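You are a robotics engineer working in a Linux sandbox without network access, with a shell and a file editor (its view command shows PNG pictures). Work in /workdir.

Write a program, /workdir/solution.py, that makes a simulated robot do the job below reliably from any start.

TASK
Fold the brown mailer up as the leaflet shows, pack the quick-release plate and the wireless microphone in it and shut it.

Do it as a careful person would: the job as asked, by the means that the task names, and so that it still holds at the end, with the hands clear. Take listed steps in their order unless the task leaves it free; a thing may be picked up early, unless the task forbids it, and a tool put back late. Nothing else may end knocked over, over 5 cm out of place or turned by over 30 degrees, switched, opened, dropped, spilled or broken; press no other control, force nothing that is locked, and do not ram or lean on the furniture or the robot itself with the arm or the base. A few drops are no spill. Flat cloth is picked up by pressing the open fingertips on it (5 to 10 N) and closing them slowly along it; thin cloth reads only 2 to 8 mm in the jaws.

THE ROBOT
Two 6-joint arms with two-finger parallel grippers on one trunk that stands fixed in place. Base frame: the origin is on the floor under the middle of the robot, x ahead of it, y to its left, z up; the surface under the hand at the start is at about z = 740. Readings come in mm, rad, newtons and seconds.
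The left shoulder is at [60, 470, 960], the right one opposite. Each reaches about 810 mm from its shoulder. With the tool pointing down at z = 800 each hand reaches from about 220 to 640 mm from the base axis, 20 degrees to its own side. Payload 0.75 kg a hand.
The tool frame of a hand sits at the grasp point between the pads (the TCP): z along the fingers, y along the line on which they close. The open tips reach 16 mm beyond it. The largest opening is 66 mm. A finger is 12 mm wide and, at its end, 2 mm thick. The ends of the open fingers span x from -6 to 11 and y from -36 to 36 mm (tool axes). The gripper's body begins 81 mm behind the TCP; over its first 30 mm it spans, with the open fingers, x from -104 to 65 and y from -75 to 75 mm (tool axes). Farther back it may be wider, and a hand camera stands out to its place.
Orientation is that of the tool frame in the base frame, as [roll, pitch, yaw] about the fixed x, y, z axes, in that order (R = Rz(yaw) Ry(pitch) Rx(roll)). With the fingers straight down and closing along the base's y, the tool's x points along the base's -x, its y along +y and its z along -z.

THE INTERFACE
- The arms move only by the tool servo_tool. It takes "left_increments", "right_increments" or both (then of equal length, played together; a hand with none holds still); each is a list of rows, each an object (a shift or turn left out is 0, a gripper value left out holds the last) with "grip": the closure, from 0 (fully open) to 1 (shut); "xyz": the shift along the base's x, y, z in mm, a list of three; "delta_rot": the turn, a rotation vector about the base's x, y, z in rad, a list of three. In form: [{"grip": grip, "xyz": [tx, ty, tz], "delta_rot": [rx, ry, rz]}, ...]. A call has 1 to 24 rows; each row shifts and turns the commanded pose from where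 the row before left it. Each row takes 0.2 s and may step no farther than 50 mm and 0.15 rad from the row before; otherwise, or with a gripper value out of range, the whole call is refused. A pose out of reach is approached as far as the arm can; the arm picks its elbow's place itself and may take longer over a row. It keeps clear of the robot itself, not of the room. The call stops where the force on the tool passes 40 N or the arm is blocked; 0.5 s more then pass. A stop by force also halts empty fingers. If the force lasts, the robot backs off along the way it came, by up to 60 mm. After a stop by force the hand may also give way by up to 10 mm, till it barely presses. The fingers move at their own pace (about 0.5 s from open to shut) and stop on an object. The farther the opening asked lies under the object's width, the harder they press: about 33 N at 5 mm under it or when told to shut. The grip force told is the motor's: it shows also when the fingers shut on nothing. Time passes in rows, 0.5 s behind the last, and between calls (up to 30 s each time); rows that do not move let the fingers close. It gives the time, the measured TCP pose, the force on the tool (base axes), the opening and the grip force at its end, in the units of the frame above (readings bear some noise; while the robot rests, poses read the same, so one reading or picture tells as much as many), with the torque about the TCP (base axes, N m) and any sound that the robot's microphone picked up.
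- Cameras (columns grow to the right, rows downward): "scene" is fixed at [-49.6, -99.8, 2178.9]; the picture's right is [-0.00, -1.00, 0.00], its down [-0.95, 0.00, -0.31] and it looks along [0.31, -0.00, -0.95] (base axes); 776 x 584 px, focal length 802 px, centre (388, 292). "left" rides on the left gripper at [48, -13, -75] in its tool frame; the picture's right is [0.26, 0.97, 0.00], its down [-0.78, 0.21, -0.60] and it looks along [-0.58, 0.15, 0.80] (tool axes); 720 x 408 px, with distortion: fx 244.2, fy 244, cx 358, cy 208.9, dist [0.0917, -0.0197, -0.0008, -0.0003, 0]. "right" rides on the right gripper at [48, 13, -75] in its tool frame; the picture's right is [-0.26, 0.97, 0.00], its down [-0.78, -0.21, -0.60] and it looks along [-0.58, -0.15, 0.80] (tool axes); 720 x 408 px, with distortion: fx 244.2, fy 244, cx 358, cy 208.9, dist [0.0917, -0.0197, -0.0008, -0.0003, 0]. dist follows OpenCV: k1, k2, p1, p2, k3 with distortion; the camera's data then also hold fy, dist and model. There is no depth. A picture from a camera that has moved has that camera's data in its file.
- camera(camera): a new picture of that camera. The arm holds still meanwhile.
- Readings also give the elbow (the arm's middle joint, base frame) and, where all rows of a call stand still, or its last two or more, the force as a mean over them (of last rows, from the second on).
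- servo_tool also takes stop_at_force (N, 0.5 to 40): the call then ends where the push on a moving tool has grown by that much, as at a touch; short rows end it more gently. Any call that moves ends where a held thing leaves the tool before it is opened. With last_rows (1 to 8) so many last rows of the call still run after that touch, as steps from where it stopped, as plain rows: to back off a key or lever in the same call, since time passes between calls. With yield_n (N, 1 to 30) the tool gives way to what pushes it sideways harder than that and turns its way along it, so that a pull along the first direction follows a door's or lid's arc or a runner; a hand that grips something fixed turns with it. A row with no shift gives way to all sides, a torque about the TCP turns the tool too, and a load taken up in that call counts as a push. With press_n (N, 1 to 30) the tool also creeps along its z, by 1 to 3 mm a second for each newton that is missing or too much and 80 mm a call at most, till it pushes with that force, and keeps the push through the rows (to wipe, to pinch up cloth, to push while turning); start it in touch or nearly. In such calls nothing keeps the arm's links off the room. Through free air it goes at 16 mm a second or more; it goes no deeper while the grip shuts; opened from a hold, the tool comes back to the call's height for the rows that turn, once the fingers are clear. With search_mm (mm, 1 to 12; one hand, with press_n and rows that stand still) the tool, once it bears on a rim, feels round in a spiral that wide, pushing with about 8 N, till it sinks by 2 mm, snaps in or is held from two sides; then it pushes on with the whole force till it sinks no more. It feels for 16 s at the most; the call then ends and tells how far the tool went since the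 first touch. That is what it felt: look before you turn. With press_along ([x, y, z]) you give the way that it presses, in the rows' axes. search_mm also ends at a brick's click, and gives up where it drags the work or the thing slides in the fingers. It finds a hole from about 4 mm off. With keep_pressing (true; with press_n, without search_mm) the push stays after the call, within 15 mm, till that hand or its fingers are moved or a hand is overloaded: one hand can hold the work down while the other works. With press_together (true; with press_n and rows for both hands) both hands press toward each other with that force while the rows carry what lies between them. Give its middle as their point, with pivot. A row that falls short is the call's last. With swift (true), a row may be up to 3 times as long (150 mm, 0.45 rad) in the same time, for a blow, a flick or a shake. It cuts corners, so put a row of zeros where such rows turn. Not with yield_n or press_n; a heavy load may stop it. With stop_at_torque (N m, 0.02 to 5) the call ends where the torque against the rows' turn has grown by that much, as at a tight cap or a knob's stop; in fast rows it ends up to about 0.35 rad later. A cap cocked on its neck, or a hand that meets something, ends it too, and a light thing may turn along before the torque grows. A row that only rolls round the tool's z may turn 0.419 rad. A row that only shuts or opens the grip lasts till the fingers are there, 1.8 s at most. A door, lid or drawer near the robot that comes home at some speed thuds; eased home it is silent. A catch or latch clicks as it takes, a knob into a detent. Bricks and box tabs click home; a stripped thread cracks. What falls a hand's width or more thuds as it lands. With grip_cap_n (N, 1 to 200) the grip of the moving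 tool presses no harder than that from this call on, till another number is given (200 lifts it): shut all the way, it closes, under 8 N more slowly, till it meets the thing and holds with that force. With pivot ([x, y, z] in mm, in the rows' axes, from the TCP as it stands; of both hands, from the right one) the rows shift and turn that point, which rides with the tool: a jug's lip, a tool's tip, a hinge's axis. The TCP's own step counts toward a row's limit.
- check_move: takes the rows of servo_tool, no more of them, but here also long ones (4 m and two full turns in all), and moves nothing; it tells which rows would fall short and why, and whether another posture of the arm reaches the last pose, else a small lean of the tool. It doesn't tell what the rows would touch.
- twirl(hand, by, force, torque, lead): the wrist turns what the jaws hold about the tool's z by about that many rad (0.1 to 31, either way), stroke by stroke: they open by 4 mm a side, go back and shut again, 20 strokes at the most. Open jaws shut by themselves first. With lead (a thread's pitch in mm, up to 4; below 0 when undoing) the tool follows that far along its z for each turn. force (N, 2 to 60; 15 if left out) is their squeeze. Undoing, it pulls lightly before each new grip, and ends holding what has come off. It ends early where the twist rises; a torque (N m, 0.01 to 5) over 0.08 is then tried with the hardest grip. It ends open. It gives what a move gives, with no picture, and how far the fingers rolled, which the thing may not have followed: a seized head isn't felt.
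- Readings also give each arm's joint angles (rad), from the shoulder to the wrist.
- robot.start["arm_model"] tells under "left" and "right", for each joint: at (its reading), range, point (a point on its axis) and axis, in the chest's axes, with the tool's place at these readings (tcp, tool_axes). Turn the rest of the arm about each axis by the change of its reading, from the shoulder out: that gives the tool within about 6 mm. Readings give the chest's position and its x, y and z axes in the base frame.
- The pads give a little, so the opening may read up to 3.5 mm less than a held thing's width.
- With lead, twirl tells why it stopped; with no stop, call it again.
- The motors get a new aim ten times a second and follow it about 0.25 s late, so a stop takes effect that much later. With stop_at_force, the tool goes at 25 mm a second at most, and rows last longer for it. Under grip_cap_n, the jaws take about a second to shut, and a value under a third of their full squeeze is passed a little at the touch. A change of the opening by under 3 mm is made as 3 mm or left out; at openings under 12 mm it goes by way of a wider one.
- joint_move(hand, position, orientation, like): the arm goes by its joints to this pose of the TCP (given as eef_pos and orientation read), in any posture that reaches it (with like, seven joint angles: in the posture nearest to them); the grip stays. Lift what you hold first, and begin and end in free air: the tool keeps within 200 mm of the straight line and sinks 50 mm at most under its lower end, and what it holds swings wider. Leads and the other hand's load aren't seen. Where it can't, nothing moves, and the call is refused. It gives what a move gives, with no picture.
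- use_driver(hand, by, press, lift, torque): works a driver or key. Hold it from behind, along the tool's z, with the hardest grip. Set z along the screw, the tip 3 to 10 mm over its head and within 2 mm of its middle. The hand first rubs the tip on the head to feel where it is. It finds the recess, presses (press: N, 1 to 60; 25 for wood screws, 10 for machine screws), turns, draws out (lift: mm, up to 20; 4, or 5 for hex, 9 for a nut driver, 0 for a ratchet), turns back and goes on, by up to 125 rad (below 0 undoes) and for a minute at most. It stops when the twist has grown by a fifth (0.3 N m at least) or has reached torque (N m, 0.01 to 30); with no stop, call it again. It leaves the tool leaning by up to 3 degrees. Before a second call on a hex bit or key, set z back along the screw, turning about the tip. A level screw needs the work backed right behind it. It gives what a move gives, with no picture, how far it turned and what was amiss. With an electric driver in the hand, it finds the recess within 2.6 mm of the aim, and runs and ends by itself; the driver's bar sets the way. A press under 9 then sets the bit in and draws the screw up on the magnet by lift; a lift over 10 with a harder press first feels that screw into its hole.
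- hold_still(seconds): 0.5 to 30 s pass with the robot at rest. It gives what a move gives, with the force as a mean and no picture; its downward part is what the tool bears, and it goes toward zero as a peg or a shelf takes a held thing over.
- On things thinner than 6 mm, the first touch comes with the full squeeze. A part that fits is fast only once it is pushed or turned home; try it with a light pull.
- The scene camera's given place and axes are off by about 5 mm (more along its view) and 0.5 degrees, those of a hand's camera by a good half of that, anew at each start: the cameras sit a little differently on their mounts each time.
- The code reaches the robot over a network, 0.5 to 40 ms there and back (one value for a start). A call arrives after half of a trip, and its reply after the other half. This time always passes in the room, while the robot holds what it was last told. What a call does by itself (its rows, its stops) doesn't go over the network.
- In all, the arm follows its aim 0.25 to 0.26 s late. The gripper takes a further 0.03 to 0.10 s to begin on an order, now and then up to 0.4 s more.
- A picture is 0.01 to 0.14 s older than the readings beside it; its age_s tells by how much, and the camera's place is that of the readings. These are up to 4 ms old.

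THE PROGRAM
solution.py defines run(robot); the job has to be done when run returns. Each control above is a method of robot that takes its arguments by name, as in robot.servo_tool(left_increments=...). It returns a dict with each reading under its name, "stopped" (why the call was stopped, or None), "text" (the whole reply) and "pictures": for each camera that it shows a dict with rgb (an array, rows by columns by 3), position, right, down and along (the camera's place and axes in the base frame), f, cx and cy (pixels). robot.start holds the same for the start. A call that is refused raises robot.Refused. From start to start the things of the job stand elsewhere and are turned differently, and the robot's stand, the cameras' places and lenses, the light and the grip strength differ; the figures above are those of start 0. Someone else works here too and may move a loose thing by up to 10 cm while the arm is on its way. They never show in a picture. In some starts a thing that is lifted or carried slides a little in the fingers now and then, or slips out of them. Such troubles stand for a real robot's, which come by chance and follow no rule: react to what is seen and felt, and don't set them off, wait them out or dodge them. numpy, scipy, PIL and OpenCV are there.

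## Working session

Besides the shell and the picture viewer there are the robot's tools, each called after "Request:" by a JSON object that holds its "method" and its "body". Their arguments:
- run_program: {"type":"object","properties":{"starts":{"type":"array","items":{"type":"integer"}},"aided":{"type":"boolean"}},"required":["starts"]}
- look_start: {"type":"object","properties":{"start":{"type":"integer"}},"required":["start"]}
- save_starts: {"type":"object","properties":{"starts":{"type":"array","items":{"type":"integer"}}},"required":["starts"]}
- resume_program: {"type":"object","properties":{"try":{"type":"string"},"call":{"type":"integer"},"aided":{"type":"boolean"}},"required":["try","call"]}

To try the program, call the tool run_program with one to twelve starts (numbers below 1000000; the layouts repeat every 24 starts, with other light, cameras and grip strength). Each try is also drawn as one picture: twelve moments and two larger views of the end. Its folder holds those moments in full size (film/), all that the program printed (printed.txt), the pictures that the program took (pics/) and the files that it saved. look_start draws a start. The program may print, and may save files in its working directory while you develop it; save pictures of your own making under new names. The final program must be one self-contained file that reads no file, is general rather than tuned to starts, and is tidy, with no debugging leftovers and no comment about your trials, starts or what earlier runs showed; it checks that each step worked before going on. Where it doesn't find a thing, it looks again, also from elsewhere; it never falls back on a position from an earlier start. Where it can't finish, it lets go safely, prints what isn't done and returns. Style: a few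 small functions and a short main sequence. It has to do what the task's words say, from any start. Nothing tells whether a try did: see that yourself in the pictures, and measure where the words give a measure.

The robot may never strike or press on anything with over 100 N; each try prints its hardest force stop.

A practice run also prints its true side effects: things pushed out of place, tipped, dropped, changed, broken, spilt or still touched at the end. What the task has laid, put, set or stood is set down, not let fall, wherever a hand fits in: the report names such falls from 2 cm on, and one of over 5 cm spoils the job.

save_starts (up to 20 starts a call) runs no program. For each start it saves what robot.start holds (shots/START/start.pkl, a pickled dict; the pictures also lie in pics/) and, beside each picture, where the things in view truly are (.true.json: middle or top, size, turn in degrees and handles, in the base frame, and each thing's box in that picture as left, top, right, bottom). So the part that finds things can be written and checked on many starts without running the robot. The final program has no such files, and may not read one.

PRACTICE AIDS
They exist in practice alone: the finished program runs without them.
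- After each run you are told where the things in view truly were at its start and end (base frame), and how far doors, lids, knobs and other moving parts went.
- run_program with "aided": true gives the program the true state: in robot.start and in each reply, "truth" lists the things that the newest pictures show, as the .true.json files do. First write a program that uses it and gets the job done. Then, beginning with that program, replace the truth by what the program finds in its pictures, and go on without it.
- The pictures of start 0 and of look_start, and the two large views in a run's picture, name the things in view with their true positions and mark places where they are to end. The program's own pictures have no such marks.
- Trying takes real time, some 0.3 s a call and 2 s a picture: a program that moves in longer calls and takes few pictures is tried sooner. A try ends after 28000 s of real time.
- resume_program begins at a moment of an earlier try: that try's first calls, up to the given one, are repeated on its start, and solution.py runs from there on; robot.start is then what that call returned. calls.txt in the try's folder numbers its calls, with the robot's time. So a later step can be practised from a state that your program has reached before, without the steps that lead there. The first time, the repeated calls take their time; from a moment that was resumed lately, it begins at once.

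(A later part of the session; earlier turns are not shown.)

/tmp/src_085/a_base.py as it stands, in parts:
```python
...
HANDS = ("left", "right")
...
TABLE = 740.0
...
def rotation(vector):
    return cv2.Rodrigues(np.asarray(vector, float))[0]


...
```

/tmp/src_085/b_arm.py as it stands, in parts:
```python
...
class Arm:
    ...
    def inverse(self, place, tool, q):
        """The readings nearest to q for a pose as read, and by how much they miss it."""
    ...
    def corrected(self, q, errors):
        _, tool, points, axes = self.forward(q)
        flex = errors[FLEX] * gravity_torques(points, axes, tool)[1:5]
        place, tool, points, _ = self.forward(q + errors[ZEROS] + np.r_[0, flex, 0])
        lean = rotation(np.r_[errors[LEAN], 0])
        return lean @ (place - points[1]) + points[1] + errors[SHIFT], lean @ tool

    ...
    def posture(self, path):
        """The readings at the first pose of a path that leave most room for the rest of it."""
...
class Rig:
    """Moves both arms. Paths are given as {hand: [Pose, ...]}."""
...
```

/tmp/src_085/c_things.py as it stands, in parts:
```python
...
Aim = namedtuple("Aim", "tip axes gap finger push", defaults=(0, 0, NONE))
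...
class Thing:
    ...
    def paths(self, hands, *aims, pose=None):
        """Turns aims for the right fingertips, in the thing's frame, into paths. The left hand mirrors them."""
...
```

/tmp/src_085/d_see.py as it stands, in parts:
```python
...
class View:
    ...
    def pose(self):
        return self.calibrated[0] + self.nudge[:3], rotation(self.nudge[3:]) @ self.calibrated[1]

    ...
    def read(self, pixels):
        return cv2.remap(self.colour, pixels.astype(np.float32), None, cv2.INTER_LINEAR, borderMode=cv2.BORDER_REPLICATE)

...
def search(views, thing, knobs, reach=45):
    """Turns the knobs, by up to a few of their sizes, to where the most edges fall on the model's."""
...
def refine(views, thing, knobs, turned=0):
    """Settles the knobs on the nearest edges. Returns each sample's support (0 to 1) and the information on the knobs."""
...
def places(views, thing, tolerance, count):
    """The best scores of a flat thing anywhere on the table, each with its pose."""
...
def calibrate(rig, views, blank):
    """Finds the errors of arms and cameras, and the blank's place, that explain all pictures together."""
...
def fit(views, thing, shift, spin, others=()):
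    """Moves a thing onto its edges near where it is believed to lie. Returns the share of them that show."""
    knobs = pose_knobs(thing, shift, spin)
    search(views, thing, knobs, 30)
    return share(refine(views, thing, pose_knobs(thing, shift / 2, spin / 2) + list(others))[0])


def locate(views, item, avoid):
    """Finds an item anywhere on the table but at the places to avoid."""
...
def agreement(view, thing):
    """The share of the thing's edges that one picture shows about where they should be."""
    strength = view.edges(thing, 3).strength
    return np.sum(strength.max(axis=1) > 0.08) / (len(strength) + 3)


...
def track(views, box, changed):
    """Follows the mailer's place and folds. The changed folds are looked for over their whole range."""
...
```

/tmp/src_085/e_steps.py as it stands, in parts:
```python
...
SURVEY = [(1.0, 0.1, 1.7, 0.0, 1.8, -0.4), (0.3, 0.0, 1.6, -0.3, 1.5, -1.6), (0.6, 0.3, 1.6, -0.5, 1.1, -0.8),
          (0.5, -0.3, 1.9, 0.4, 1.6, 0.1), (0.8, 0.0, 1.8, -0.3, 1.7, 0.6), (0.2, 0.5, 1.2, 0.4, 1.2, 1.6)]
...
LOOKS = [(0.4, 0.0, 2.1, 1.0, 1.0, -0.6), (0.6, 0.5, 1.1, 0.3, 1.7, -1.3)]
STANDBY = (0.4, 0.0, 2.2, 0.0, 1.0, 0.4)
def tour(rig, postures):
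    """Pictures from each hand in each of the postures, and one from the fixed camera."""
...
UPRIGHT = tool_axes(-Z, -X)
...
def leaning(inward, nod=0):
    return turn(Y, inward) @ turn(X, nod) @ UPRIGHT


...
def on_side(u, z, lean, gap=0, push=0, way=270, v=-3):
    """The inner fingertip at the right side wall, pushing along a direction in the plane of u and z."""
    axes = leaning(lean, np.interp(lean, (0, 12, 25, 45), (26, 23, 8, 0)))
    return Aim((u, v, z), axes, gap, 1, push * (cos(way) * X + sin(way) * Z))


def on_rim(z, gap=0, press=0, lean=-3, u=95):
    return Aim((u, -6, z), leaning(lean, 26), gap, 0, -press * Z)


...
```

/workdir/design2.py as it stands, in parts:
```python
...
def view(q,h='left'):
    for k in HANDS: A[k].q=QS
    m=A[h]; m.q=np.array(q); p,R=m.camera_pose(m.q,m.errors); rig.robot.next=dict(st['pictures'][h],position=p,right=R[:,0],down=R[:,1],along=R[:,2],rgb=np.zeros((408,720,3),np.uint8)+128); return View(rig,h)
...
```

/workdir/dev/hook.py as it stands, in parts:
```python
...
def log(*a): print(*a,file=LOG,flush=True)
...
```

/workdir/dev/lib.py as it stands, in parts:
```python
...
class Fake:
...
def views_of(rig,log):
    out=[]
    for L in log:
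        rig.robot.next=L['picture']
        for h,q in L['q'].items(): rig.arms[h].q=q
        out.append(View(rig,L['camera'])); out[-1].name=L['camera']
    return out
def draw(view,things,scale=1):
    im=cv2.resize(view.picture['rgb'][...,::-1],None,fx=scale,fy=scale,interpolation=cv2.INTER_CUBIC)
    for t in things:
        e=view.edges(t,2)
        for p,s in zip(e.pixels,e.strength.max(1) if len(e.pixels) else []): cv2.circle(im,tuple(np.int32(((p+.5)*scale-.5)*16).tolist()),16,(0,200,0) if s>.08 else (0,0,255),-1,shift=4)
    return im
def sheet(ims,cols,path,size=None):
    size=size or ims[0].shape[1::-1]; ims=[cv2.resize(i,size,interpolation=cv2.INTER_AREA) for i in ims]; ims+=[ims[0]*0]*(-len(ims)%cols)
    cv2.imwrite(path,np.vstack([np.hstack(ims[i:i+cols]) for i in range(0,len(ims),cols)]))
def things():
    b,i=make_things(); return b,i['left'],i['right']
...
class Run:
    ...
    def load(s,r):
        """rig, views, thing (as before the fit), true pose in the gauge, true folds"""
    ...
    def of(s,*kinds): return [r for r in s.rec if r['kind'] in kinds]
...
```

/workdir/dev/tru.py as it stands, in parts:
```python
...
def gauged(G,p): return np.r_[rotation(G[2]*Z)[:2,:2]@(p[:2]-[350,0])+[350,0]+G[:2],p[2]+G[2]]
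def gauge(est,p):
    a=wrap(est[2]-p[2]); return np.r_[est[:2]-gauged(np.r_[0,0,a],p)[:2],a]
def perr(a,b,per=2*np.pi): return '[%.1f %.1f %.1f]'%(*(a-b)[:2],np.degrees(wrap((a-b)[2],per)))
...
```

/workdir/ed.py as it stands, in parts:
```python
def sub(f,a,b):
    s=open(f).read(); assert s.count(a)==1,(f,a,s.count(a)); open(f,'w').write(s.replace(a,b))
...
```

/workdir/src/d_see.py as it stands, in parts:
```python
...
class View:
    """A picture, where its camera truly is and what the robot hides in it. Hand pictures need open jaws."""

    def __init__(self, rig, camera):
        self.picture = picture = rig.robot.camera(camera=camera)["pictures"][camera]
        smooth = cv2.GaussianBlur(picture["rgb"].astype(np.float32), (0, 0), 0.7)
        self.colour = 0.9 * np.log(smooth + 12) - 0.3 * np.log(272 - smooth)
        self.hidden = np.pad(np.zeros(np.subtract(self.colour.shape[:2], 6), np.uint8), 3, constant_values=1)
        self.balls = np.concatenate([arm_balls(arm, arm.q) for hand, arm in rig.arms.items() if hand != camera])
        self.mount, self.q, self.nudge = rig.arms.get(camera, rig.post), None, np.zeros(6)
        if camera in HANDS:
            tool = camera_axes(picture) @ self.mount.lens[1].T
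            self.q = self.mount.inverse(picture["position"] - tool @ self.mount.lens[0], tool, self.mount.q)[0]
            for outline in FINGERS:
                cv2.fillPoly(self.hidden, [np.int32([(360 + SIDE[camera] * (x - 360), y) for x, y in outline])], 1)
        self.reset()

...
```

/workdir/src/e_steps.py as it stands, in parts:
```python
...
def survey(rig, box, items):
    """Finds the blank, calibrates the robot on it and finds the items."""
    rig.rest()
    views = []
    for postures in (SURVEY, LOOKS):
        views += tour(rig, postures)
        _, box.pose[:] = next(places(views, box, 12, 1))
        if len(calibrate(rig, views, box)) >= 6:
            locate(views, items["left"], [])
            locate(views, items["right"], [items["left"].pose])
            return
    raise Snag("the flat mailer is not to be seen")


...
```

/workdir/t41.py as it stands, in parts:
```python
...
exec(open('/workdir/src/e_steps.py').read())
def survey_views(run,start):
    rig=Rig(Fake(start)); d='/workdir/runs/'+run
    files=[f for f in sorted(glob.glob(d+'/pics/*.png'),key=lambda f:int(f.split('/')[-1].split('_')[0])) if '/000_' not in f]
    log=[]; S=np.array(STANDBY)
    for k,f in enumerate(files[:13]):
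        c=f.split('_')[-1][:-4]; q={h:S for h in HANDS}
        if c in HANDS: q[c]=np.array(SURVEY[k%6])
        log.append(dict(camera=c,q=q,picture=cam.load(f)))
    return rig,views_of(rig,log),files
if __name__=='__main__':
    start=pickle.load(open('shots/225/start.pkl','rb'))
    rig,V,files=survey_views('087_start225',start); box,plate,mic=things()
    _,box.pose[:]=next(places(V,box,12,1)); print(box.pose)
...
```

View /tmp/s.png

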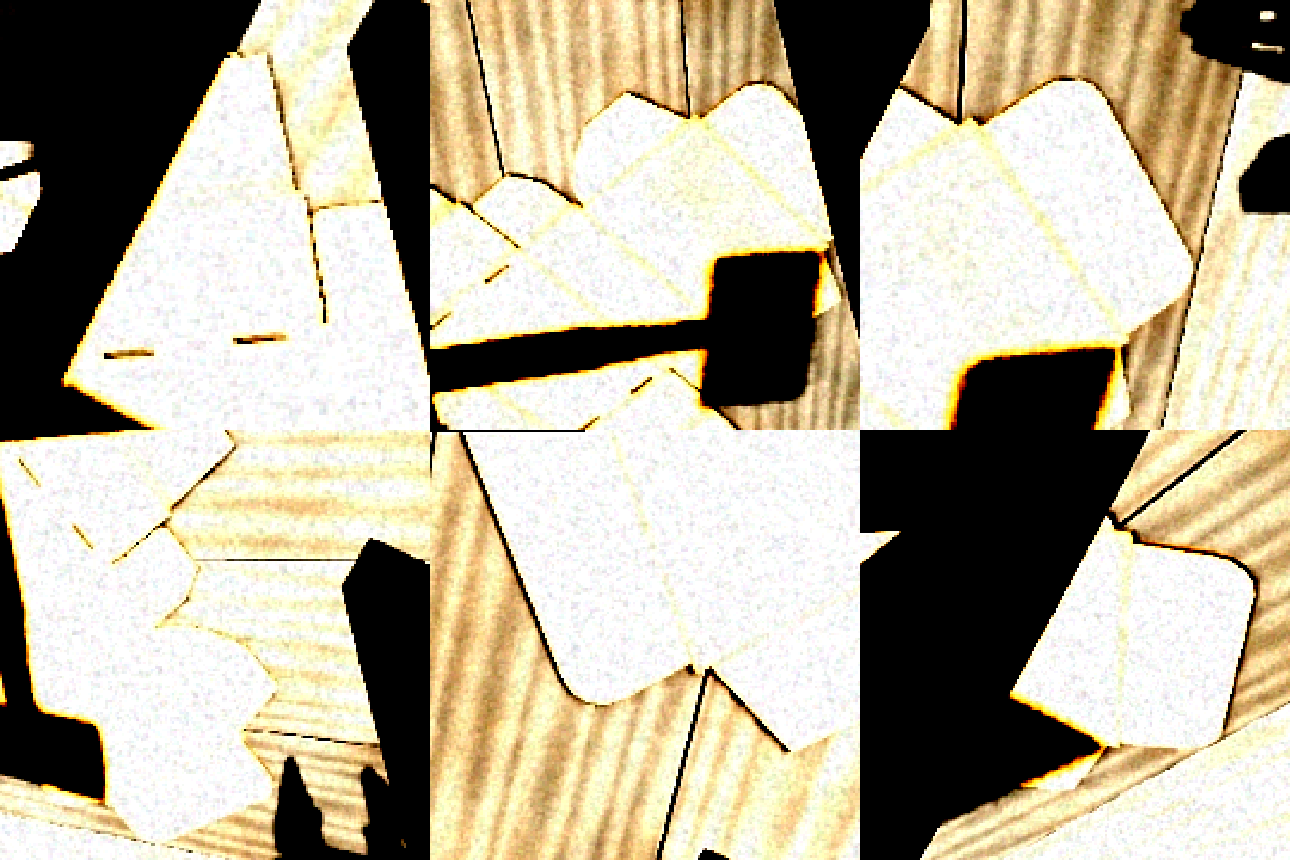

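```bash
cd /workdir && export OMP_NUM_THREADS=1 OPENBLAS_NUM_THREADS=1 && cat > t42.py <<'E'
"""calibration under overexposure. argv: runs"""
exec(open('/workdir/dev/lib.py').read())
exec(open('/workdir/src/e_steps.py').read())
_V=View; OPT=dict(boost=None)
class View(_V):
    def __init__(s,rig,camera):
        super().__init__(rig,camera)
        if OPT['boost']:
            a,lo,hi=OPT['boost']; sm=cv2.GaussianBlur(s.picture['rgb'].astype(np.float32),(0,0),.7)
            s.colour[...,0]+=a*np.clip((sm.min(axis=2)-lo)/(hi-lo),0,1)
def chain(R,cam_,mean):
    recs=R.of('cal'); recs=[recs[0],recs[-1]]; rig=Rig(Fake(R.start)); out=[]; k=1
    if mean:
        a=np.array([cam.load(R.files[v['pic']-1])['rgb'][::4,::4] for v in recs[0]['views'] if v['camera']==cam_]).astype(float)
        ks=np.arange(1,2.6,.02); k=ks[np.argmin([abs((np.clip(a*x,0,255).min(-1)>245).mean()-mean) for x in ks])]
    for r in recs:
        L=[]
        for v in r['views']:
            p=cam.load(R.files[v['pic']-1])
            if v['camera']==cam_ and mean: p['rgb']=np.uint8(np.clip(np.minimum(p['rgb']*k,255)+np.random.default_rng(0).normal(0,2,p['rgb'].shape),0,255))
            L.append(dict(v,picture=p))
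        V=views_of(rig,L); box=things()[0]; box.pose[:]=r['pose']; ok=calibrate(rig,V,box)
        out.append((sum(v.name==cam_ for v in ok),{h:a.errors.copy() for h,a in rig.arms.items()},box.pose.copy()))
    return rig,out,k
def tips(rig,h,res,Q):
    _,e,p=res; a=rig.arms[h]; T=[a.corrected(q,e[h]) for q in Q]
    return np.array([(x+16*M[:,2]-[*p[:2],TABLE])@rotation(p[2]*Z) for x,M in T])
if __name__=='__main__':
  for name in sys.argv[2:]:
    R=Run(name); h=HANDS[int(name.split('start')[1])%2]; OPT['boost']=None; rig,ref,_=chain(R,h,0); box=things()[0]; box.pose[:]=(395,0,-np.pi/2)
    Q=[rig.arms[h].posture([p]) for p in box.paths(h,Aim((160,88,0),leaning(2)),Aim((160,-88,0),leaning(2)),Aim((230,0,0),leaning(2)),on_side(90,76,15),on_rim(15),on_side(160,20,45))[h]]
    for mean,boost in eval(sys.argv[1]):
        OPT['boost']=boost; rig,res,k=chain(R,h,mean); s=''
        for a,b in zip(ref,res):
            d=tips(rig,h,b,Q)-tips(rig,h,a,Q); s+=' | n %d/%d xy %.1f z %+.1f'%(b[0],a[0],np.linalg.norm(d[:,:2],axis=1).max(),d[:,2].mean())
        print(name,h,mean,'k%.2f'%k,boost,s,flush=True)
E
V='[(0,(1,238,252)),(.2,None),(.2,(1,238,252)),(.2,(.7,244,253)),(.3,(1,238,252))]'
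(time python3 t42.py "$V" 085_start201 085_start202 085_start135 > /tmp/a.txt) 2>&1 | grep real & python3 t42.py "$V" 085_start204 085_start205 085_start184 > /tmp/b.txt; wait; cat /tmp/a.txt /tmp/b.txt
```

```text
real	2m6.177s
085_start201 right 0 k1.00 (1, 238, 252)  | n 5/5 xy 0.0 z +0.0 | n 7/9 xy 0.5 z -0.6
085_start201 right 0.2 k1.36 None  | n 5/5 xy 4.9 z -2.7 | n 5/9 xy 1.3 z +1.0
085_start201 right 0.2 k1.36 (1, 238, 252)  | n 5/5 xy 1.1 z -1.2 | n 8/9 xy 1.0 z -0.2
085_start201 right 0.2 k1.36 (0.7, 244, 253)  | n 5/5 xy 1.1 z -1.2 | n 8/9 xy 1.2 z -0.7
085_start201 right 0.3 k1.48 (1, 238, 252)  | n 4/5 xy 2.3 z -1.0 | n 6/9 xy 1.3 z +0.2
085_start202 left 0 k1.00 (1, 238, 252)  | n 5/5 xy 0.0 z +0.0 | n 10/10 xy 0.0 z +0.0
085_start202 left 0.2 k1.54 None  | n 3/5 xy 11.5 z +4.5 | n 2/10 xy 2.5 z -1.2
085_start202 left 0.2 k1.54 (1, 238, 252)  | n 5/5 xy 1.5 z -0.3 | n 9/10 xy 1.3 z +0.1
085_start202 left 0.2 k1.54 (0.7, 244, 253)  | n 5/5 xy 1.4 z -1.6 | n 9/10 xy 1.4 z +0.0
085_start202 left 0.3 k1.72 (1, 238, 252)  | n 5/5 xy 2.4 z -0.0 | n 8/10 xy 1.1 z +0.0
085_start135 right 0 k1.00 (1, 238, 252)  | n 5/5 xy 0.0 z +0.0 | n 10/10 xy 0.0 z +0.0
085_start135 right 0.2 k1.52 None  | n 4/5 xy 1.5 z +0.5 | n 4/10 xy 1.6 z +1.4
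085_start135 right 0.2 k1.52 (1, 238, 252)  | n 5/5 xy 2.5 z -0.5 | n 10/10 xy 0.7 z -1.4
085_start135 right 0.2 k1.52 (0.7, 244, 253)  | n 5/5 xy 3.2 z -0.6 | n 9/10 xy 0.9 z -1.1
085_start135 right 0.3 k1.72 (1, 238, 252)  | n 3/5 xy 3.1 z -0.7 | n 9/10 xy 0.8 z -1.5
085_start204 left 0 k1.00 (1, 238, 252)  | n 5/5 xy 0.0 z +0.0 | n 9/9 xy 0.0 z +0.0
085_start204 left 0.2 k1.42 None  | n 2/5 xy 15.7 z -2.0 | n 2/9 xy 4.4 z -3.3
085_start204 left 0.2 k1.42 (1, 238, 252)  | n 5/5 xy 1.9 z +1.0 | n 10/9 xy 0.7 z -0.1
085_start204 left 0.2 k1.42 (0.7, 244, 253)  | n 5/5 xy 3.4 z -1.1 | n 10/9 xy 1.0 z +0.1
085_start204 left 0.3 k1.58 (1, 238, 252)  | n 5/5 xy 0.9 z +1.5 | n 9/9 xy 0.9 z -0.1
085_start205 right 0 k1.00 (1, 238, 252)  | n 5/5 xy 0.0 z +0.0 | n 7/7 xy 0.0 z +0.0
085_start205 right 0.2 k1.36 None  | n 4/5 xy 2.1 z -0.2 | n 4/7 xy 0.8 z +2.0
085_start205 right 0.2 k1.36 (1, 238, 252)  | n 5/5 xy 1.3 z -0.2 | n 7/7 xy 0.4 z -1.1
085_start205 right 0.2 k1.36 (0.7, 244, 253)  | n 5/5 xy 1.4 z -0.2 | n 7/7 xy 0.5 z -1.1
085_start205 right 0.3 k1.64 (1, 238, 252)  | n 4/5 xy 4.4 z -2.1 | n 7/7 xy 0.9 z +0.3
085_start184 left 0 k1.00 (1, 238, 252)  | n 5/5 xy 0.0 z -0.0 | n 10/10 xy 0.1 z -0.0
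085_start184 left 0.2 k1.36 None  | n 5/5 xy 3.4 z +1.6 | n 6/10 xy 1.8 z -0.1
085_start184 left 0.2 k1.36 (1, 238, 252)  | n 5/5 xy 1.2 z -0.4 | n 7/10 xy 1.1 z -1.1
085_start184 left 0.2 k1.36 (0.7, 244, 253)  | n 5/5 xy 1.2 z -0.6 | n 8/10 xy 1.0 z -0.9
085_start184 left 0.3 k1.46 (1, 238, 252)  | n 5/5 xy 1.3 z -1.0 | n 6/10 xy 0.9 z -0.7
```

```bash
cd /workdir && export OMP_NUM_THREADS=1 OPENBLAS_NUM_THREADS=1 && python3 - <<'E'
s=open('t42.py').read()
s=s.replace("""            a,lo,hi=OPT['boost']; sm=cv2.GaussianBlur(s.picture['rgb'].astype(np.float32),(0,0),.7)
            s.colour[...,0]+=a*np.clip((sm.min(axis=2)-lo)/(hi-lo),0,1)
""","""            a,lo,hi,one=OPT['boost']; sm=cv2.GaussianBlur(s.picture['rgb'].astype(np.float32),(0,0),.7); w=a*np.clip((sm.min(axis=2)-lo)/(hi-lo),0,1)
            if one: s.colour=np.dstack([s.colour,w])
            else: s.colour[...,0]+=w
def card_contrast(step): return step[...,:3]@[.83,.67,-1.25]+(.83*np.maximum(step[...,3],0) if step.shape[-1]>3 else 0)
def blue_contrast(step): return step[...,:3]@[-.5,0,.5]
def dark_contrast(step): return step[...,:3]@[-.2,-.2,-.2]
""")
open('t42.py','w').write(s)
E
cat > t43.py <<'E'
src=open('/workdir/t42.py').read(); exec(src[:src.index("if __name__")]); src=open('/workdir/t41.py').read(); exec(src[src.index('def survey_views'):src.index("if __name__")])
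start=pickle.load(open('shots/225/start.pkl','rb'))
for b in (None,(1,238,252,0),(1,238,252,1),(.7,238,252,1),(1,243,253,1)):
    OPT['boost']=b
    rig,V,files=survey_views('087_start225',start); box,plate,mic=things()
    _,box.pose[:]=next(places(V,box,12,1)); ok=calibrate(rig,V,box); G=gauge(box.pose,np.array([364,-14,np.radians(-54)]))
    locate(V,plate,[]); e=perr(plate.pose,gauged(G,np.array([484,354,np.radians(-145)])),np.pi)
    P=views_of(rig,[dict(camera='left',q={'left':rig.arms['left'].inverse(np.array([480,350,830.]),UPRIGHT,np.array(SURVEY[2]))[0],'right':np.array(STANDBY)},picture=cam.load(f)) for f in files[13:16]]) if 0 else None
    print(b,[v.name[0] for v in ok],'plate err',e,flush=True)
E
V='[(0,(1,238,252,1)),(.2,(1,238,252,1)),(.2,(.7,238,252,1)),(.3,(1,238,252,1))]'
(python3 t43.py; python3 t42.py "$V" 085_start201 085_start202 085_start135) > /tmp/a.txt 2>&1 & python3 t42.py "$V" 085_start204 085_start205 085_start184 > /tmp/b.txt; wait; cat /tmp/a.txt /tmp/b.txt
```

```text
None ['l', 'r', 'r', 'r', 'r', 'r', 's'] plate err [-8.3 -15.4 -1.0]
(1, 238, 252, 0) ['l', 'l', 'l', 'l', 'l', 'r', 'r', 'r', 'r', 'r', 's'] plate err [-0.1 1.8 1.2]
(1, 238, 252, 1) ['l', 'l', 'l', 'l', 'l', 'r', 'r', 'r', 'r', 'r', 's'] plate err [-0.1 2.0 1.1]
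(0.7, 238, 252, 1) ['l', 'l', 'l', 'l', 'l', 'r', 'r', 'r', 'r', 'r', 's'] plate err [-0.2 1.8 1.1]
(1, 243, 253, 1) ['l', 'l', 'l', 'l', 'l', 'r', 'r', 'r', 'r', 'r', 's'] plate err [-0.0 2.5 1.2]
085_start201 right 0 k1.00 (1, 238, 252, 1)  | n 5/5 xy 0.0 z +0.0 | n 7/9 xy 0.5 z -0.6
085_start201 right 0.2 k1.36 (1, 238, 252, 1)  | n 5/5 xy 1.2 z -0.9 | n 7/9 xy 1.0 z -0.1
085_start201 right 0.2 k1.36 (0.7, 238, 252, 1)  | n 5/5 xy 1.2 z -1.3 | n 7/9 xy 0.9 z -0.1
085_start201 right 0.3 k1.48 (1, 238, 252, 1)  | n 4/5 xy 3.5 z -0.7 | n 6/9 xy 1.5 z +0.6
085_start202 left 0 k1.00 (1, 238, 252, 1)  | n 5/5 xy 0.0 z +0.0 | n 10/10 xy 0.0 z +0.0
085_start202 left 0.2 k1.54 (1, 238, 252, 1)  | n 5/5 xy 1.6 z -0.3 | n 9/10 xy 1.4 z +0.2
085_start202 left 0.2 k1.54 (0.7, 238, 252, 1)  | n 5/5 xy 0.7 z -1.0 | n 7/10 xy 1.5 z +0.7
085_start202 left 0.3 k1.72 (1, 238, 252, 1)  | n 5/5 xy 2.2 z -0.6 | n 8/10 xy 1.0 z -0.6
085_start135 right 0 k1.00 (1, 238, 252, 1)  | n 5/5 xy 0.0 z +0.0 | n 10/10 xy 0.0 z +0.0
085_start135 right 0.2 k1.52 (1, 238, 252, 1)  | n 5/5 xy 2.5 z -0.5 | n 8/10 xy 0.7 z -1.0
085_start135 right 0.2 k1.52 (0.7, 238, 252, 1)  | n 5/5 xy 2.9 z -0.4 | n 7/10 xy 0.9 z -0.9
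085_start135 right 0.3 k1.72 (1, 238, 252, 1)  | n 3/5 xy 1.6 z +1.8 | n 8/10 xy 1.2 z -1.2
085_start204 left 0 k1.00 (1, 238, 252, 1)  | n 5/5 xy 0.0 z +0.0 | n 9/9 xy 0.0 z +0.0
085_start204 left 0.2 k1.42 (1, 238, 252, 1)  | n 5/5 xy 1.6 z +1.1 | n 10/9 xy 0.7 z -0.0
085_start204 left 0.2 k1.42 (0.7, 238, 252, 1)  | n 5/5 xy 0.9 z +0.9 | n 10/9 xy 0.7 z -0.0
085_start204 left 0.3 k1.58 (1, 238, 252, 1)  | n 4/5 xy 2.7 z -1.1 | n 8/9 xy 1.4 z -1.2
085_start205 right 0 k1.00 (1, 238, 252, 1)  | n 5/5 xy 0.0 z +0.0 | n 7/7 xy 0.0 z +0.0
085_start205 right 0.2 k1.36 (1, 238, 252, 1)  | n 5/5 xy 1.3 z -0.2 | n 7/7 xy 0.5 z -1.1
085_start205 right 0.2 k1.36 (0.7, 238, 252, 1)  | n 5/5 xy 1.5 z -0.2 | n 7/7 xy 0.4 z -0.8
085_start205 right 0.3 k1.64 (1, 238, 252, 1)  | n 4/5 xy 3.8 z -2.1 | n 7/7 xy 0.8 z +0.3
085_start184 left 0 k1.00 (1, 238, 252, 1)  | n 5/5 xy 0.0 z -0.0 | n 10/10 xy 0.1 z -0.0
085_start184 left 0.2 k1.36 (1, 238, 252, 1)  | n 5/5 xy 1.2 z -0.4 | n 7/10 xy 1.1 z -1.1
085_start184 left 0.2 k1.36 (0.7, 238, 252, 1)  | n 5/5 xy 1.2 z -0.1 | n 8/10 xy 1.1 z -1.1
085_start184 left 0.3 k1.46 (1, 238, 252, 1)  | n 5/5 xy 1.3 z -1.0 | n 5/10 xy 0.8 z -1.0
```

```bash
cd /workdir && export OMP_NUM_THREADS=1 OPENBLAS_NUM_THREADS=1 && cat > t44.py <<'E'
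src=open('/workdir/t42.py').read(); exec(src[:src.index("if __name__")])
R=Run('085_start201'); r=R.of('cal')[-1]; res=[]
for b in (None,(1,238,252,0)):
    OPT['boost']=b; rig,V,box,p,_=R.load(r); ok=calibrate(rig,V,box); res.append(([k for k,v in enumerate(V) if v in ok],V,box)); print(res[-1][0])
    for k,v in enumerate(V[10:20]):
        kn=[(v.nudge,j,s) for j,s in enumerate(.3*np.repeat([15,.05],3))]; sup,_=refine([v],box,kn,search([v],box,kn)); print(' ',k+10,'%.0f/%d'%(sup.sum(),len(sup)),v.nudge*[1,1,1,57,57,57])
lost=[k for k in res[0][0] if k not in res[1][0]]
sheet([draw(V[k],[box]) for k in lost for _,V,box in res],2,'/tmp/s.png',(648,367))
E
python3 t44.py
```

```text
[0, 1, 2, 3, 4, 5, 6, 7, 8, 9, 10, 11, 12, 13, 14, 15, 16, 17, 18, 19, 20]
  10 115/142 [-0.  -0.1 -1.2  0.  -0.  -0.1]
  11 102/152 [ 0.3  0.8  0.3 -0.2  0.1 -0.1]
  12 79/109 [ 0.3 -0.5 -0.7  0.1 -0.1  0.2]
  13 73/99 [ 0.4 -1.7  1.1  0.3  0.3  0.1]
  14 58/80 [-0.1  1.8  2.2 -0.3  0.3 -0.1]
  15 74/88 [-0.3  2.   0.7 -0.1 -0.  -0.1]
  16 99/148 [-0.  -0.2 -1.2  0.1 -0.  -0. ]
  17 117/194 [ 0.  -0.4  0.5  0.1  0.  -0.1]
  18 66/105 [-0.9 -0.5  0.9  0.  -0.1  0.1]
  19 50/99 [ 1.1  0.2 -0.2 -0.2  0.2  0. ]
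[0, 1, 2, 3, 4, 5, 6, 7, 8, 9, 10, 11, 12, 13, 14, 15, 16, 18, 19, 20]
  10 115/142 [ 0.  -0.3 -0.9  0.   0.  -0.1]
  11 102/152 [ 0.4  1.   0.6 -0.2  0.1 -0.1]
  12 79/109 [ 0.5 -0.5 -0.4  0.1 -0.1  0.2]
  13 73/99 [ 0.4 -1.8  1.   0.2  0.3  0.1]
  14 59/80 [-0.   1.4  2.  -0.2  0.2 -0.1]
  15 74/88 [-0.4  1.8  0.9 -0.1 -0.1 -0.1]
  16 99/148 [-0.5  0.  -1.1  0.1 -0.1 -0.1]
  17 110/195 [ 3.5  0.1 -3.6  0.5 -0.   0.2]
  18 66/105 [-1.3 -0.7  1.2  0.1 -0.1  0.1]
  19 50/99 [ 0.6 -0.1  0.1 -0.2  0.2 -0.1]
```

View /tmp/s.png

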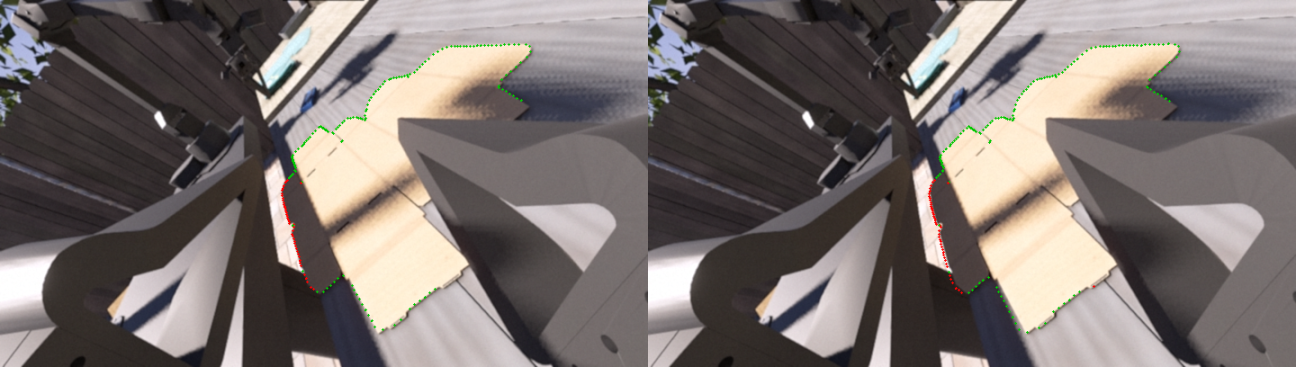

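```bash
cd /workdir && export OMP_NUM_THREADS=1 OPENBLAS_NUM_THREADS=1 && cat > t45.py <<'E'
"""track / confirm / locate regression. argv: variants runs"""
src=open('/workdir/t42.py').read(); exec(src[:src.index("if __name__")])
_load=cam.load; GAIN={}
def load(f):
    p=_load(f); k=GAIN.get(f.split('_')[-1][:-4])
    if k: p['rgb']=np.uint8(np.clip(np.minimum(p['rgb']*k,255)+np.random.default_rng(0).normal(0,2,p['rgb'].shape),0,255))
    return p
cam.load=load
for name in sys.argv[2:]:
    R=Run(name); h=HANDS[int(name.split('start')[1])%2]
    a=np.array([_load(R.files[v['pic']-1])['rgb'][::4,::4] for v in R.of('cal')[0]['views'] if v['camera']==h]).astype(float)
    for mean,boost in eval(sys.argv[1]):
        OPT['boost']=boost; GAIN.clear()
        if mean: ks=np.arange(1,2.6,.02); GAIN[h]=ks[np.argmin([abs((np.clip(a*x,0,255).min(-1)>245).mean()-mean) for x in ks])]
        E=[];bad=[]; last={}
        for k,r in enumerate(R.rec):
            if r['kind']=='track': last.setdefault(r['views'][0]['pic'],k)
        for k in last.values():
            r=R.rec[k]; rig,V,box,p,F=R.load(r); sh=track(V,box,*r['args'])
            if p is None: continue
            e=np.linalg.norm((box.pose-p)[:2]); f=max([abs(box.folds[n]-F[n]) for n in r['args'][0] if n in F],default=0); E.append((e,f,sh))
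            if f>6: bad.append('%s:%.0f'%(r['step'],f))
        E=np.array(E); s='track n%d pos %.1f/%.1f fold %.1f/%.1f share %.2f/%.2f'%(len(E),E[:,0].mean(),E[:,0].max(),E[:,1].mean(),E[:,1].max(),E[:,2].mean(),E[:,2].min())
        for r in R.of('peer','pack'):
            rig,V,it,p,F=R.load(r); d=8 if r['kind']=='peer' else 5; fit(V,it,d,d/80); s+=' %s%.2f'%(it.name[4],agreement(V[-1],it))+('(%.0f)'%np.linalg.norm((it.pose-p)[:2]) if p is not None else '')
        print(name[4:],h[0],mean,'B' if boost else '-',s,*bad,flush=True)
E
V='[(0,None),(0,(1,238,252,0)),(.22,(1,238,252,0))]'
(time timeout 560 python3 t45.py "$V" 085_start201 085_start202 085_start135 079_start169 > /tmp/a.txt) 2>&1 | tail -4 & timeout 560 python3 t45.py "$V" 085_start204 085_start205 085_start184 080_start177 > /tmp/b.txt; wait; cat /tmp/a.txt /tmp/b.txt
```

```text
real	9m20.014s
user	9m2.507s
sys	0m4.660s
start201 r 0 - track n18 pos 0.9/1.4 fold 1.2/5.8 share 0.55/0.45 q0.93(2) m0.86(3) q0.93(1) q0.93 m0.90(4) m0.73
start201 r 0 B track n18 pos 0.9/1.4 fold 1.2/5.8 share 0.54/0.45 q0.93(2) m0.86(3) q0.93(1) q0.93 m0.90(4) m0.73
start201 r 0.22 B track n18 pos 0.9/1.4 fold 1.4/6.4 share 0.48/0.41 q0.93(2) m0.86(3) q0.93(1) q0.93 m0.92(4) m0.75 inner:6
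start202 l 0 - track n19 pos 0.8/1.6 fold 1.4/5.6 share 0.58/0.48 q0.93(1) m0.90(1) q0.93(1) q0.91 m0.88(3) m0.84
start202 l 0 B track n19 pos 0.9/1.6 fold 1.4/5.5 share 0.58/0.48 q0.93(1) m0.90(1) q0.93(1) q0.91 m0.88(3) m0.84
start202 l 0.22 B track n19 pos 0.8/2.0 fold 1.7/5.8 share 0.50/0.37 q0.93(1) m0.90(1) q0.93(1) q0.93 m0.88(3) m0.84
start135 r 0 - track n19 pos 1.0/3.0 fold 0.8/1.8 share 0.55/0.47 q0.93(6) m0.90(4) q0.93(2) q0.93 m0.84(3) m0.71
start135 r 0 B track n19 pos 1.0/3.0 fold 0.8/1.8 share 0.55/0.47 q0.93(6) m0.90(4) q0.93(2) q0.93 m0.84(3) m0.71
start135 r 0.22 B track n19 pos 1.1/3.8 fold 1.4/6.3 share 0.52/0.42 q0.93(6) m0.92(4) q0.93(2) q0.93 m0.84(3) m0.76 inner:6
start169 r 0 - track n18 pos 0.6/1.9 fold 1.2/4.0 share 0.53/0.43 q0.93(0) m0.88(7) q0.93(1) q0.93 m0.84(3) m0.78
start204 l 0 - track n17 pos 0.9/1.6 fold 1.3/3.3 share 0.55/0.42 q0.93(1) m0.90(4) q0.93(1) q0.93 m0.86(4) m0.73
start204 l 0 B track n17 pos 0.9/1.6 fold 1.3/3.4 share 0.55/0.42 q0.93(1) m0.90(4) q0.93(1) q0.93 m0.86(4) m0.73
start204 l 0.22 B track n17 pos 0.8/1.3 fold 1.2/2.7 share 0.50/0.41 q0.93(1) m0.90(4) q0.93(1) q0.93 m0.86(4) m0.73
start205 r 0 - track n17 pos 0.9/2.9 fold 1.2/3.6 share 0.58/0.51 q0.93(3) q0.93(2) m0.86(1) q0.93(3) q0.93 m0.84(3) m0.86
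start205 r 0 B track n17 pos 0.9/2.9 fold 1.2/3.0 share 0.58/0.51 q0.93(3) q0.93(2) m0.86(1) q0.93(3) q0.93 m0.84(3) m0.86
start205 r 0.22 B track n17 pos 1.0/2.8 fold 1.2/3.4 share 0.53/0.47 q0.93(3) q0.93(2) m0.86(1) q0.93(3) q0.93 m0.84(3) m0.86
start184 l 0 - track n19 pos 0.8/2.0 fold 2.6/26.8 share 0.53/0.42 q0.93(4) m0.82(1) q0.93(1) q0.93(1) q0.93 m0.88(3) m0.84 wings:27
start184 l 0 B track n19 pos 0.8/2.0 fold 2.5/26.4 share 0.52/0.42 q0.93(4) m0.82(1) q0.93(1) q0.93(1) q0.93 m0.88(3) m0.84 wings:26
start184 l 0.22 B track n19 pos 0.7/1.8 fold 2.8/26.8 share 0.47/0.37 q0.93(3) m0.82(1) q0.93(1) q0.93(1) q0.93 m0.88(3) m0.84 wings:27
start177 r 0 - track n20 pos 1.1/3.2 fold 0.9/2.3 share 0.55/0.32 q0.93(3) m0.71(26) m0.73(8) q0.93(1) q0.93 m0.84(3) m0.76
```

```bash
cd /workdir && export OMP_NUM_THREADS=1 OPENBLAS_NUM_THREADS=1 && cat ed.py && python3 - <<'E'
from ed import *
sub(D,'''    """A picture, where its camera truly is and what the robot hides in it. Hand pictures need open jaws."""
''','''    """A picture, where its camera truly is and what the robot hides in it. Hand pictures need open jaws.

    Card is the first thing on the table to burn out in a bright picture, so pure white is given its tint.
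    """
''')
sub(D,'''0.3 * np.log(272 - smooth)
''','''0.3 * np.log(272 - smooth)
        self.colour[..., 0] += np.clip((smooth.min(axis=2) - 238) / 14, 0, 1)
''')
sub(E,'''    for postures in (SURVEY, LOOKS):
        views += tour(rig, postures)
        _, box.pose[:] = next(places(views, box, 12, 1))
        if len(calibrate(rig, views, box)) >= 6:
''','''    for postures, enough in ((SURVEY, 3), (LOOKS, 2)):
        views += tour(rig, postures)
        _, box.pose[:] = next(places(views, box, 12, 1))
        witnesses = [view.mount for view in calibrate(rig, views, box)]
        if min(map(witnesses.count, rig.arms.values())) >= enough:
''')
E
grep -A12 "^# wings" runs/085_start184/log.txt | cut -c1-200; grep -h " cal " runs/08[345]_*/log.txt runs/079*/log.txt runs/080*/log.txt | awk '{print $2"/"$4}' | sort | uniq -c | sort -k2 -n | tr '\n' ' '
```

```text
def sub(f,a,b):
    s=open(f).read(); assert s.count(a)==1,(f,a,s.count(a)); open(f,'w').write(s.replace(a,b))
def cut(f,a,b,new):
    s=open(f).read(); i=s.index(a); j=s.index(b,i) if b else len(s); open(f,'w').write(s[:i]+new+s[j:])
A,B,C,D,E,F,H=['/workdir/'+f for f in('src/a_base.py','src/b_arm.py','src/c_things.py','src/d_see.py','src/e_steps.py','src/f_main.py','dev/hook.py')]
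# wings call 561 t 873.6
    . 565 bend_flaps l[-1,0,-3] r[-1,0,-3] 
    . 566 pinch l[0,0,-4]w1.9 r[1,1,-3]w1.9 
    . 567 bend_flaps l[-1,1,-4]w1.9 r[-1,0,-2]w1.9 
    . 568 bend_flaps l[1,0,-1] r[0,1,0] 
  look 0.47 at (399 4 -89.5)  err [0.6 -1.3 -0.2] F89 B90 T55 lfe90 lw42 lo90 lt79 li100(81) rfe90 rbe90 rw42(69) ro90 rt79 ri100(95)
# lower call 580 t 911.6
    . 584 lower_lid l[-1,1,-3] r[0,1,-3] 
    . 585 lower_lid l[0,2,-5] r[-1,-2,-6] 
    . 586 lower_lid l[-1,4,-9] r[0,-3,-8] 
    . 587 lower_lid l[-1,3,-7] r[-2,-3,-6] 
    . 588 lower_lid l[-1,2,-5] r[-2,-2,-5] 
    . 589 lower_lid l[-2,2,-5] r[-2,-1,-5] 
      1 9/13      23 10/13      36 11/13       1 16/21       6 18/21       6 19/21      14 20/21      33 21/21 
```

Request:
{"method": "save_starts", "body": {"starts": [301,302,303,304,305,306,307,308,309,310,311,312,313,314,315,316,317,318,319,320]}}

```text
shots/301: start.pkl, pics/000_scene.true.json, pics/000_right.true.json, pics/000_left.true.json
shots/302: start.pkl, pics/000_scene.true.json, pics/000_right.true.json, pics/000_left.true.json
shots/303: start.pkl, pics/000_scene.true.json, pics/000_right.true.json, pics/000_left.true.json
shots/304: start.pkl, pics/000_scene.true.json, pics/000_right.true.json, pics/000_left.true.json
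shots/305: start.pkl, pics/000_scene.true.json, pics/000_right.true.json, pics/000_left.true.json
shots/306: start.pkl, pics/000_scene.true.json, pics/000_right.true.json, pics/000_left.true.json
shots/307: start.pkl, pics/000_scene.true.json, pics/000_right.true.json, pics/000_left.true.json
shots/308: start.pkl, pics/000_scene.true.json, pics/000_right.true.json, pics/000_left.true.json
shots/309: start.pkl, pics/000_scene.true.json, pics/000_right.true.json, pics/000_left.true.json
shots/310: start.pkl, pics/000_scene.true.json, pics/000_right.true.json, pics/000_left.true.json
shots/311: start.pkl, pics/000_scene.true.json, pics/000_right.true.json, pics/000_left.true.json
shots/312: start.pkl, pics/000_scene.true.json, pics/000_right.true.json, pics/000_left.true.json
shots/313: start.pkl, pics/000_scene.true.json, pics/000_right.true.json, pics/000_left.true.json
shots/314: start.pkl, pics/000_scene.true.json, pics/000_right.true.json, pics/000_left.true.json
shots/315: start.pkl, pics/000_scene.true.json, pics/000_right.true.json, pics/000_left.true.json
shots/316: start.pkl, pics/000_scene.true.json, pics/000_right.true.json, pics/000_left.true.json
shots/317: start.pkl, pics/000_scene.true.json, pics/000_right.true.json, pics/000_left.true.json
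shots/318: start.pkl, pics/000_scene.true.json, pics/000_right.true.json, pics/000_left.true.json
shots/319: start.pkl, pics/000_scene.true.json, pics/000_right.true.json, pics/000_left.true.json
shots/320: start.pkl, pics/000_scene.true.json, pics/000_right.true.json, pics/000_left.true.json
```

```bash
cd /workdir && python3 - <<'E'
from PIL import Image,ImageDraw
import numpy as np
S=[225]+list(range(301,321))
sh=Image.new('RGB',(1278,7*120))
for n,s in enumerate(S):
    t=''
    for k,c in enumerate(('left','right')):
        im=Image.open(f'shots/{s}/pics/000_{c}.png').convert('RGB'); a=np.array(im); t+=' %s %.0f %.3f'%(c,a.mean(),(a.min(-1)>245).mean())
        im=im.resize((213,120)); ImageDraw.Draw(im).text((3,3),str(s),fill=(255,0,0)); sh.paste(im,((n%3*2+k)*213,n//3*120))
    print(s,t)
sh.save('/tmp/s.png')
E
```

```text
225  left 157 0.355 right 123 0.000
301  left 97 0.000 right 113 0.000
302  left 125 0.004 right 121 0.000
303  left 92 0.000 right 102 0.000
304  left 135 0.012 right 127 0.001
305  left 142 0.032 right 132 0.056
306  left 120 0.000 right 131 0.051
307  left 114 0.008 right 141 0.054
308  left 116 0.008 right 136 0.034
309  left 103 0.000 right 99 0.000
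310  left 115 0.000 right 108 0.008
311  left 138 0.006 right 124 0.000
312  left 141 0.003 right 110 0.000
313  left 109 0.000 right 107 0.000
314  left 129 0.012 right 126 0.000
315  left 124 0.002 right 128 0.033
316  left 140 0.009 right 126 0.000
317  left 136 0.009 right 131 0.037
318  left 112 0.000 right 109 0.000
319  left 103 0.000 right 121 0.027
320  left 131 0.000 right 171 0.233
```

View /tmp/s.png

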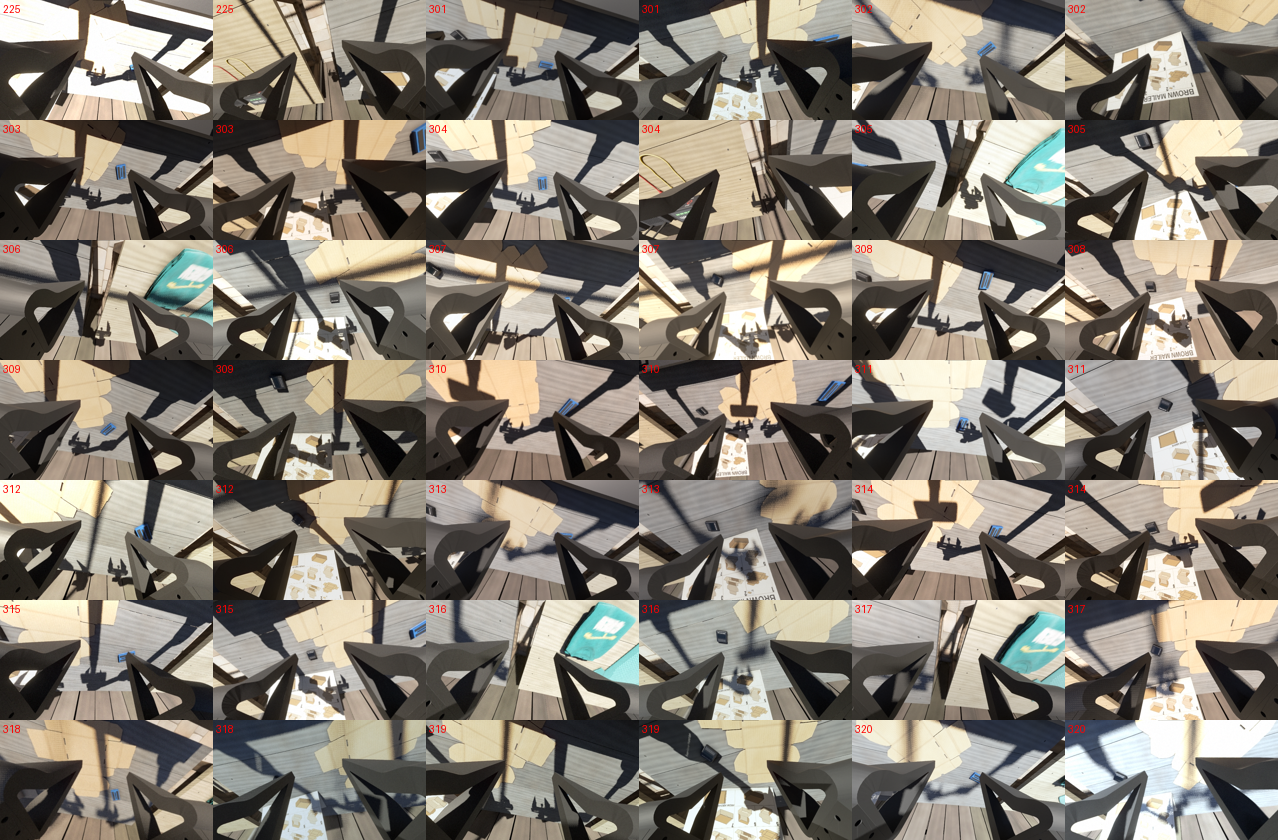

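```bash
cd /workdir && export OMP_NUM_THREADS=1 OPENBLAS_NUM_THREADS=1 && cat src/[a-f]_*.py > solution.py && cp solution.py v/final_088.py && python3 smoke.py 0 1 2>&1 | tail -3; diff v/final_086.py solution.py
```

```text
The mailer is folded, packed and shut.
calls 415
509c509,512
<     """A picture, where its camera truly is and what the robot hides in it. Hand pictures need open jaws."""
---
>     """A picture, where its camera truly is and what the robot hides in it. Hand pictures need open jaws.
> 
>     Card is the first thing on the table to burn out in a bright picture, so pure white is given its tint.
>     """
514a518
>         self.colour[..., 0] += np.clip((smooth.min(axis=2) - 238) / 14, 0, 1)
824c828
<     for postures in (SURVEY, LOOKS):
---
>     for postures, enough in ((SURVEY, 3), (LOOKS, 2)):
827c831,832
<         if len(calibrate(rig, views, box)) >= 6:
---
>         witnesses = [view.mount for view in calibrate(rig, views, box)]
>         if min(map(witnesses.count, rig.arms.values())) >= enough:
```

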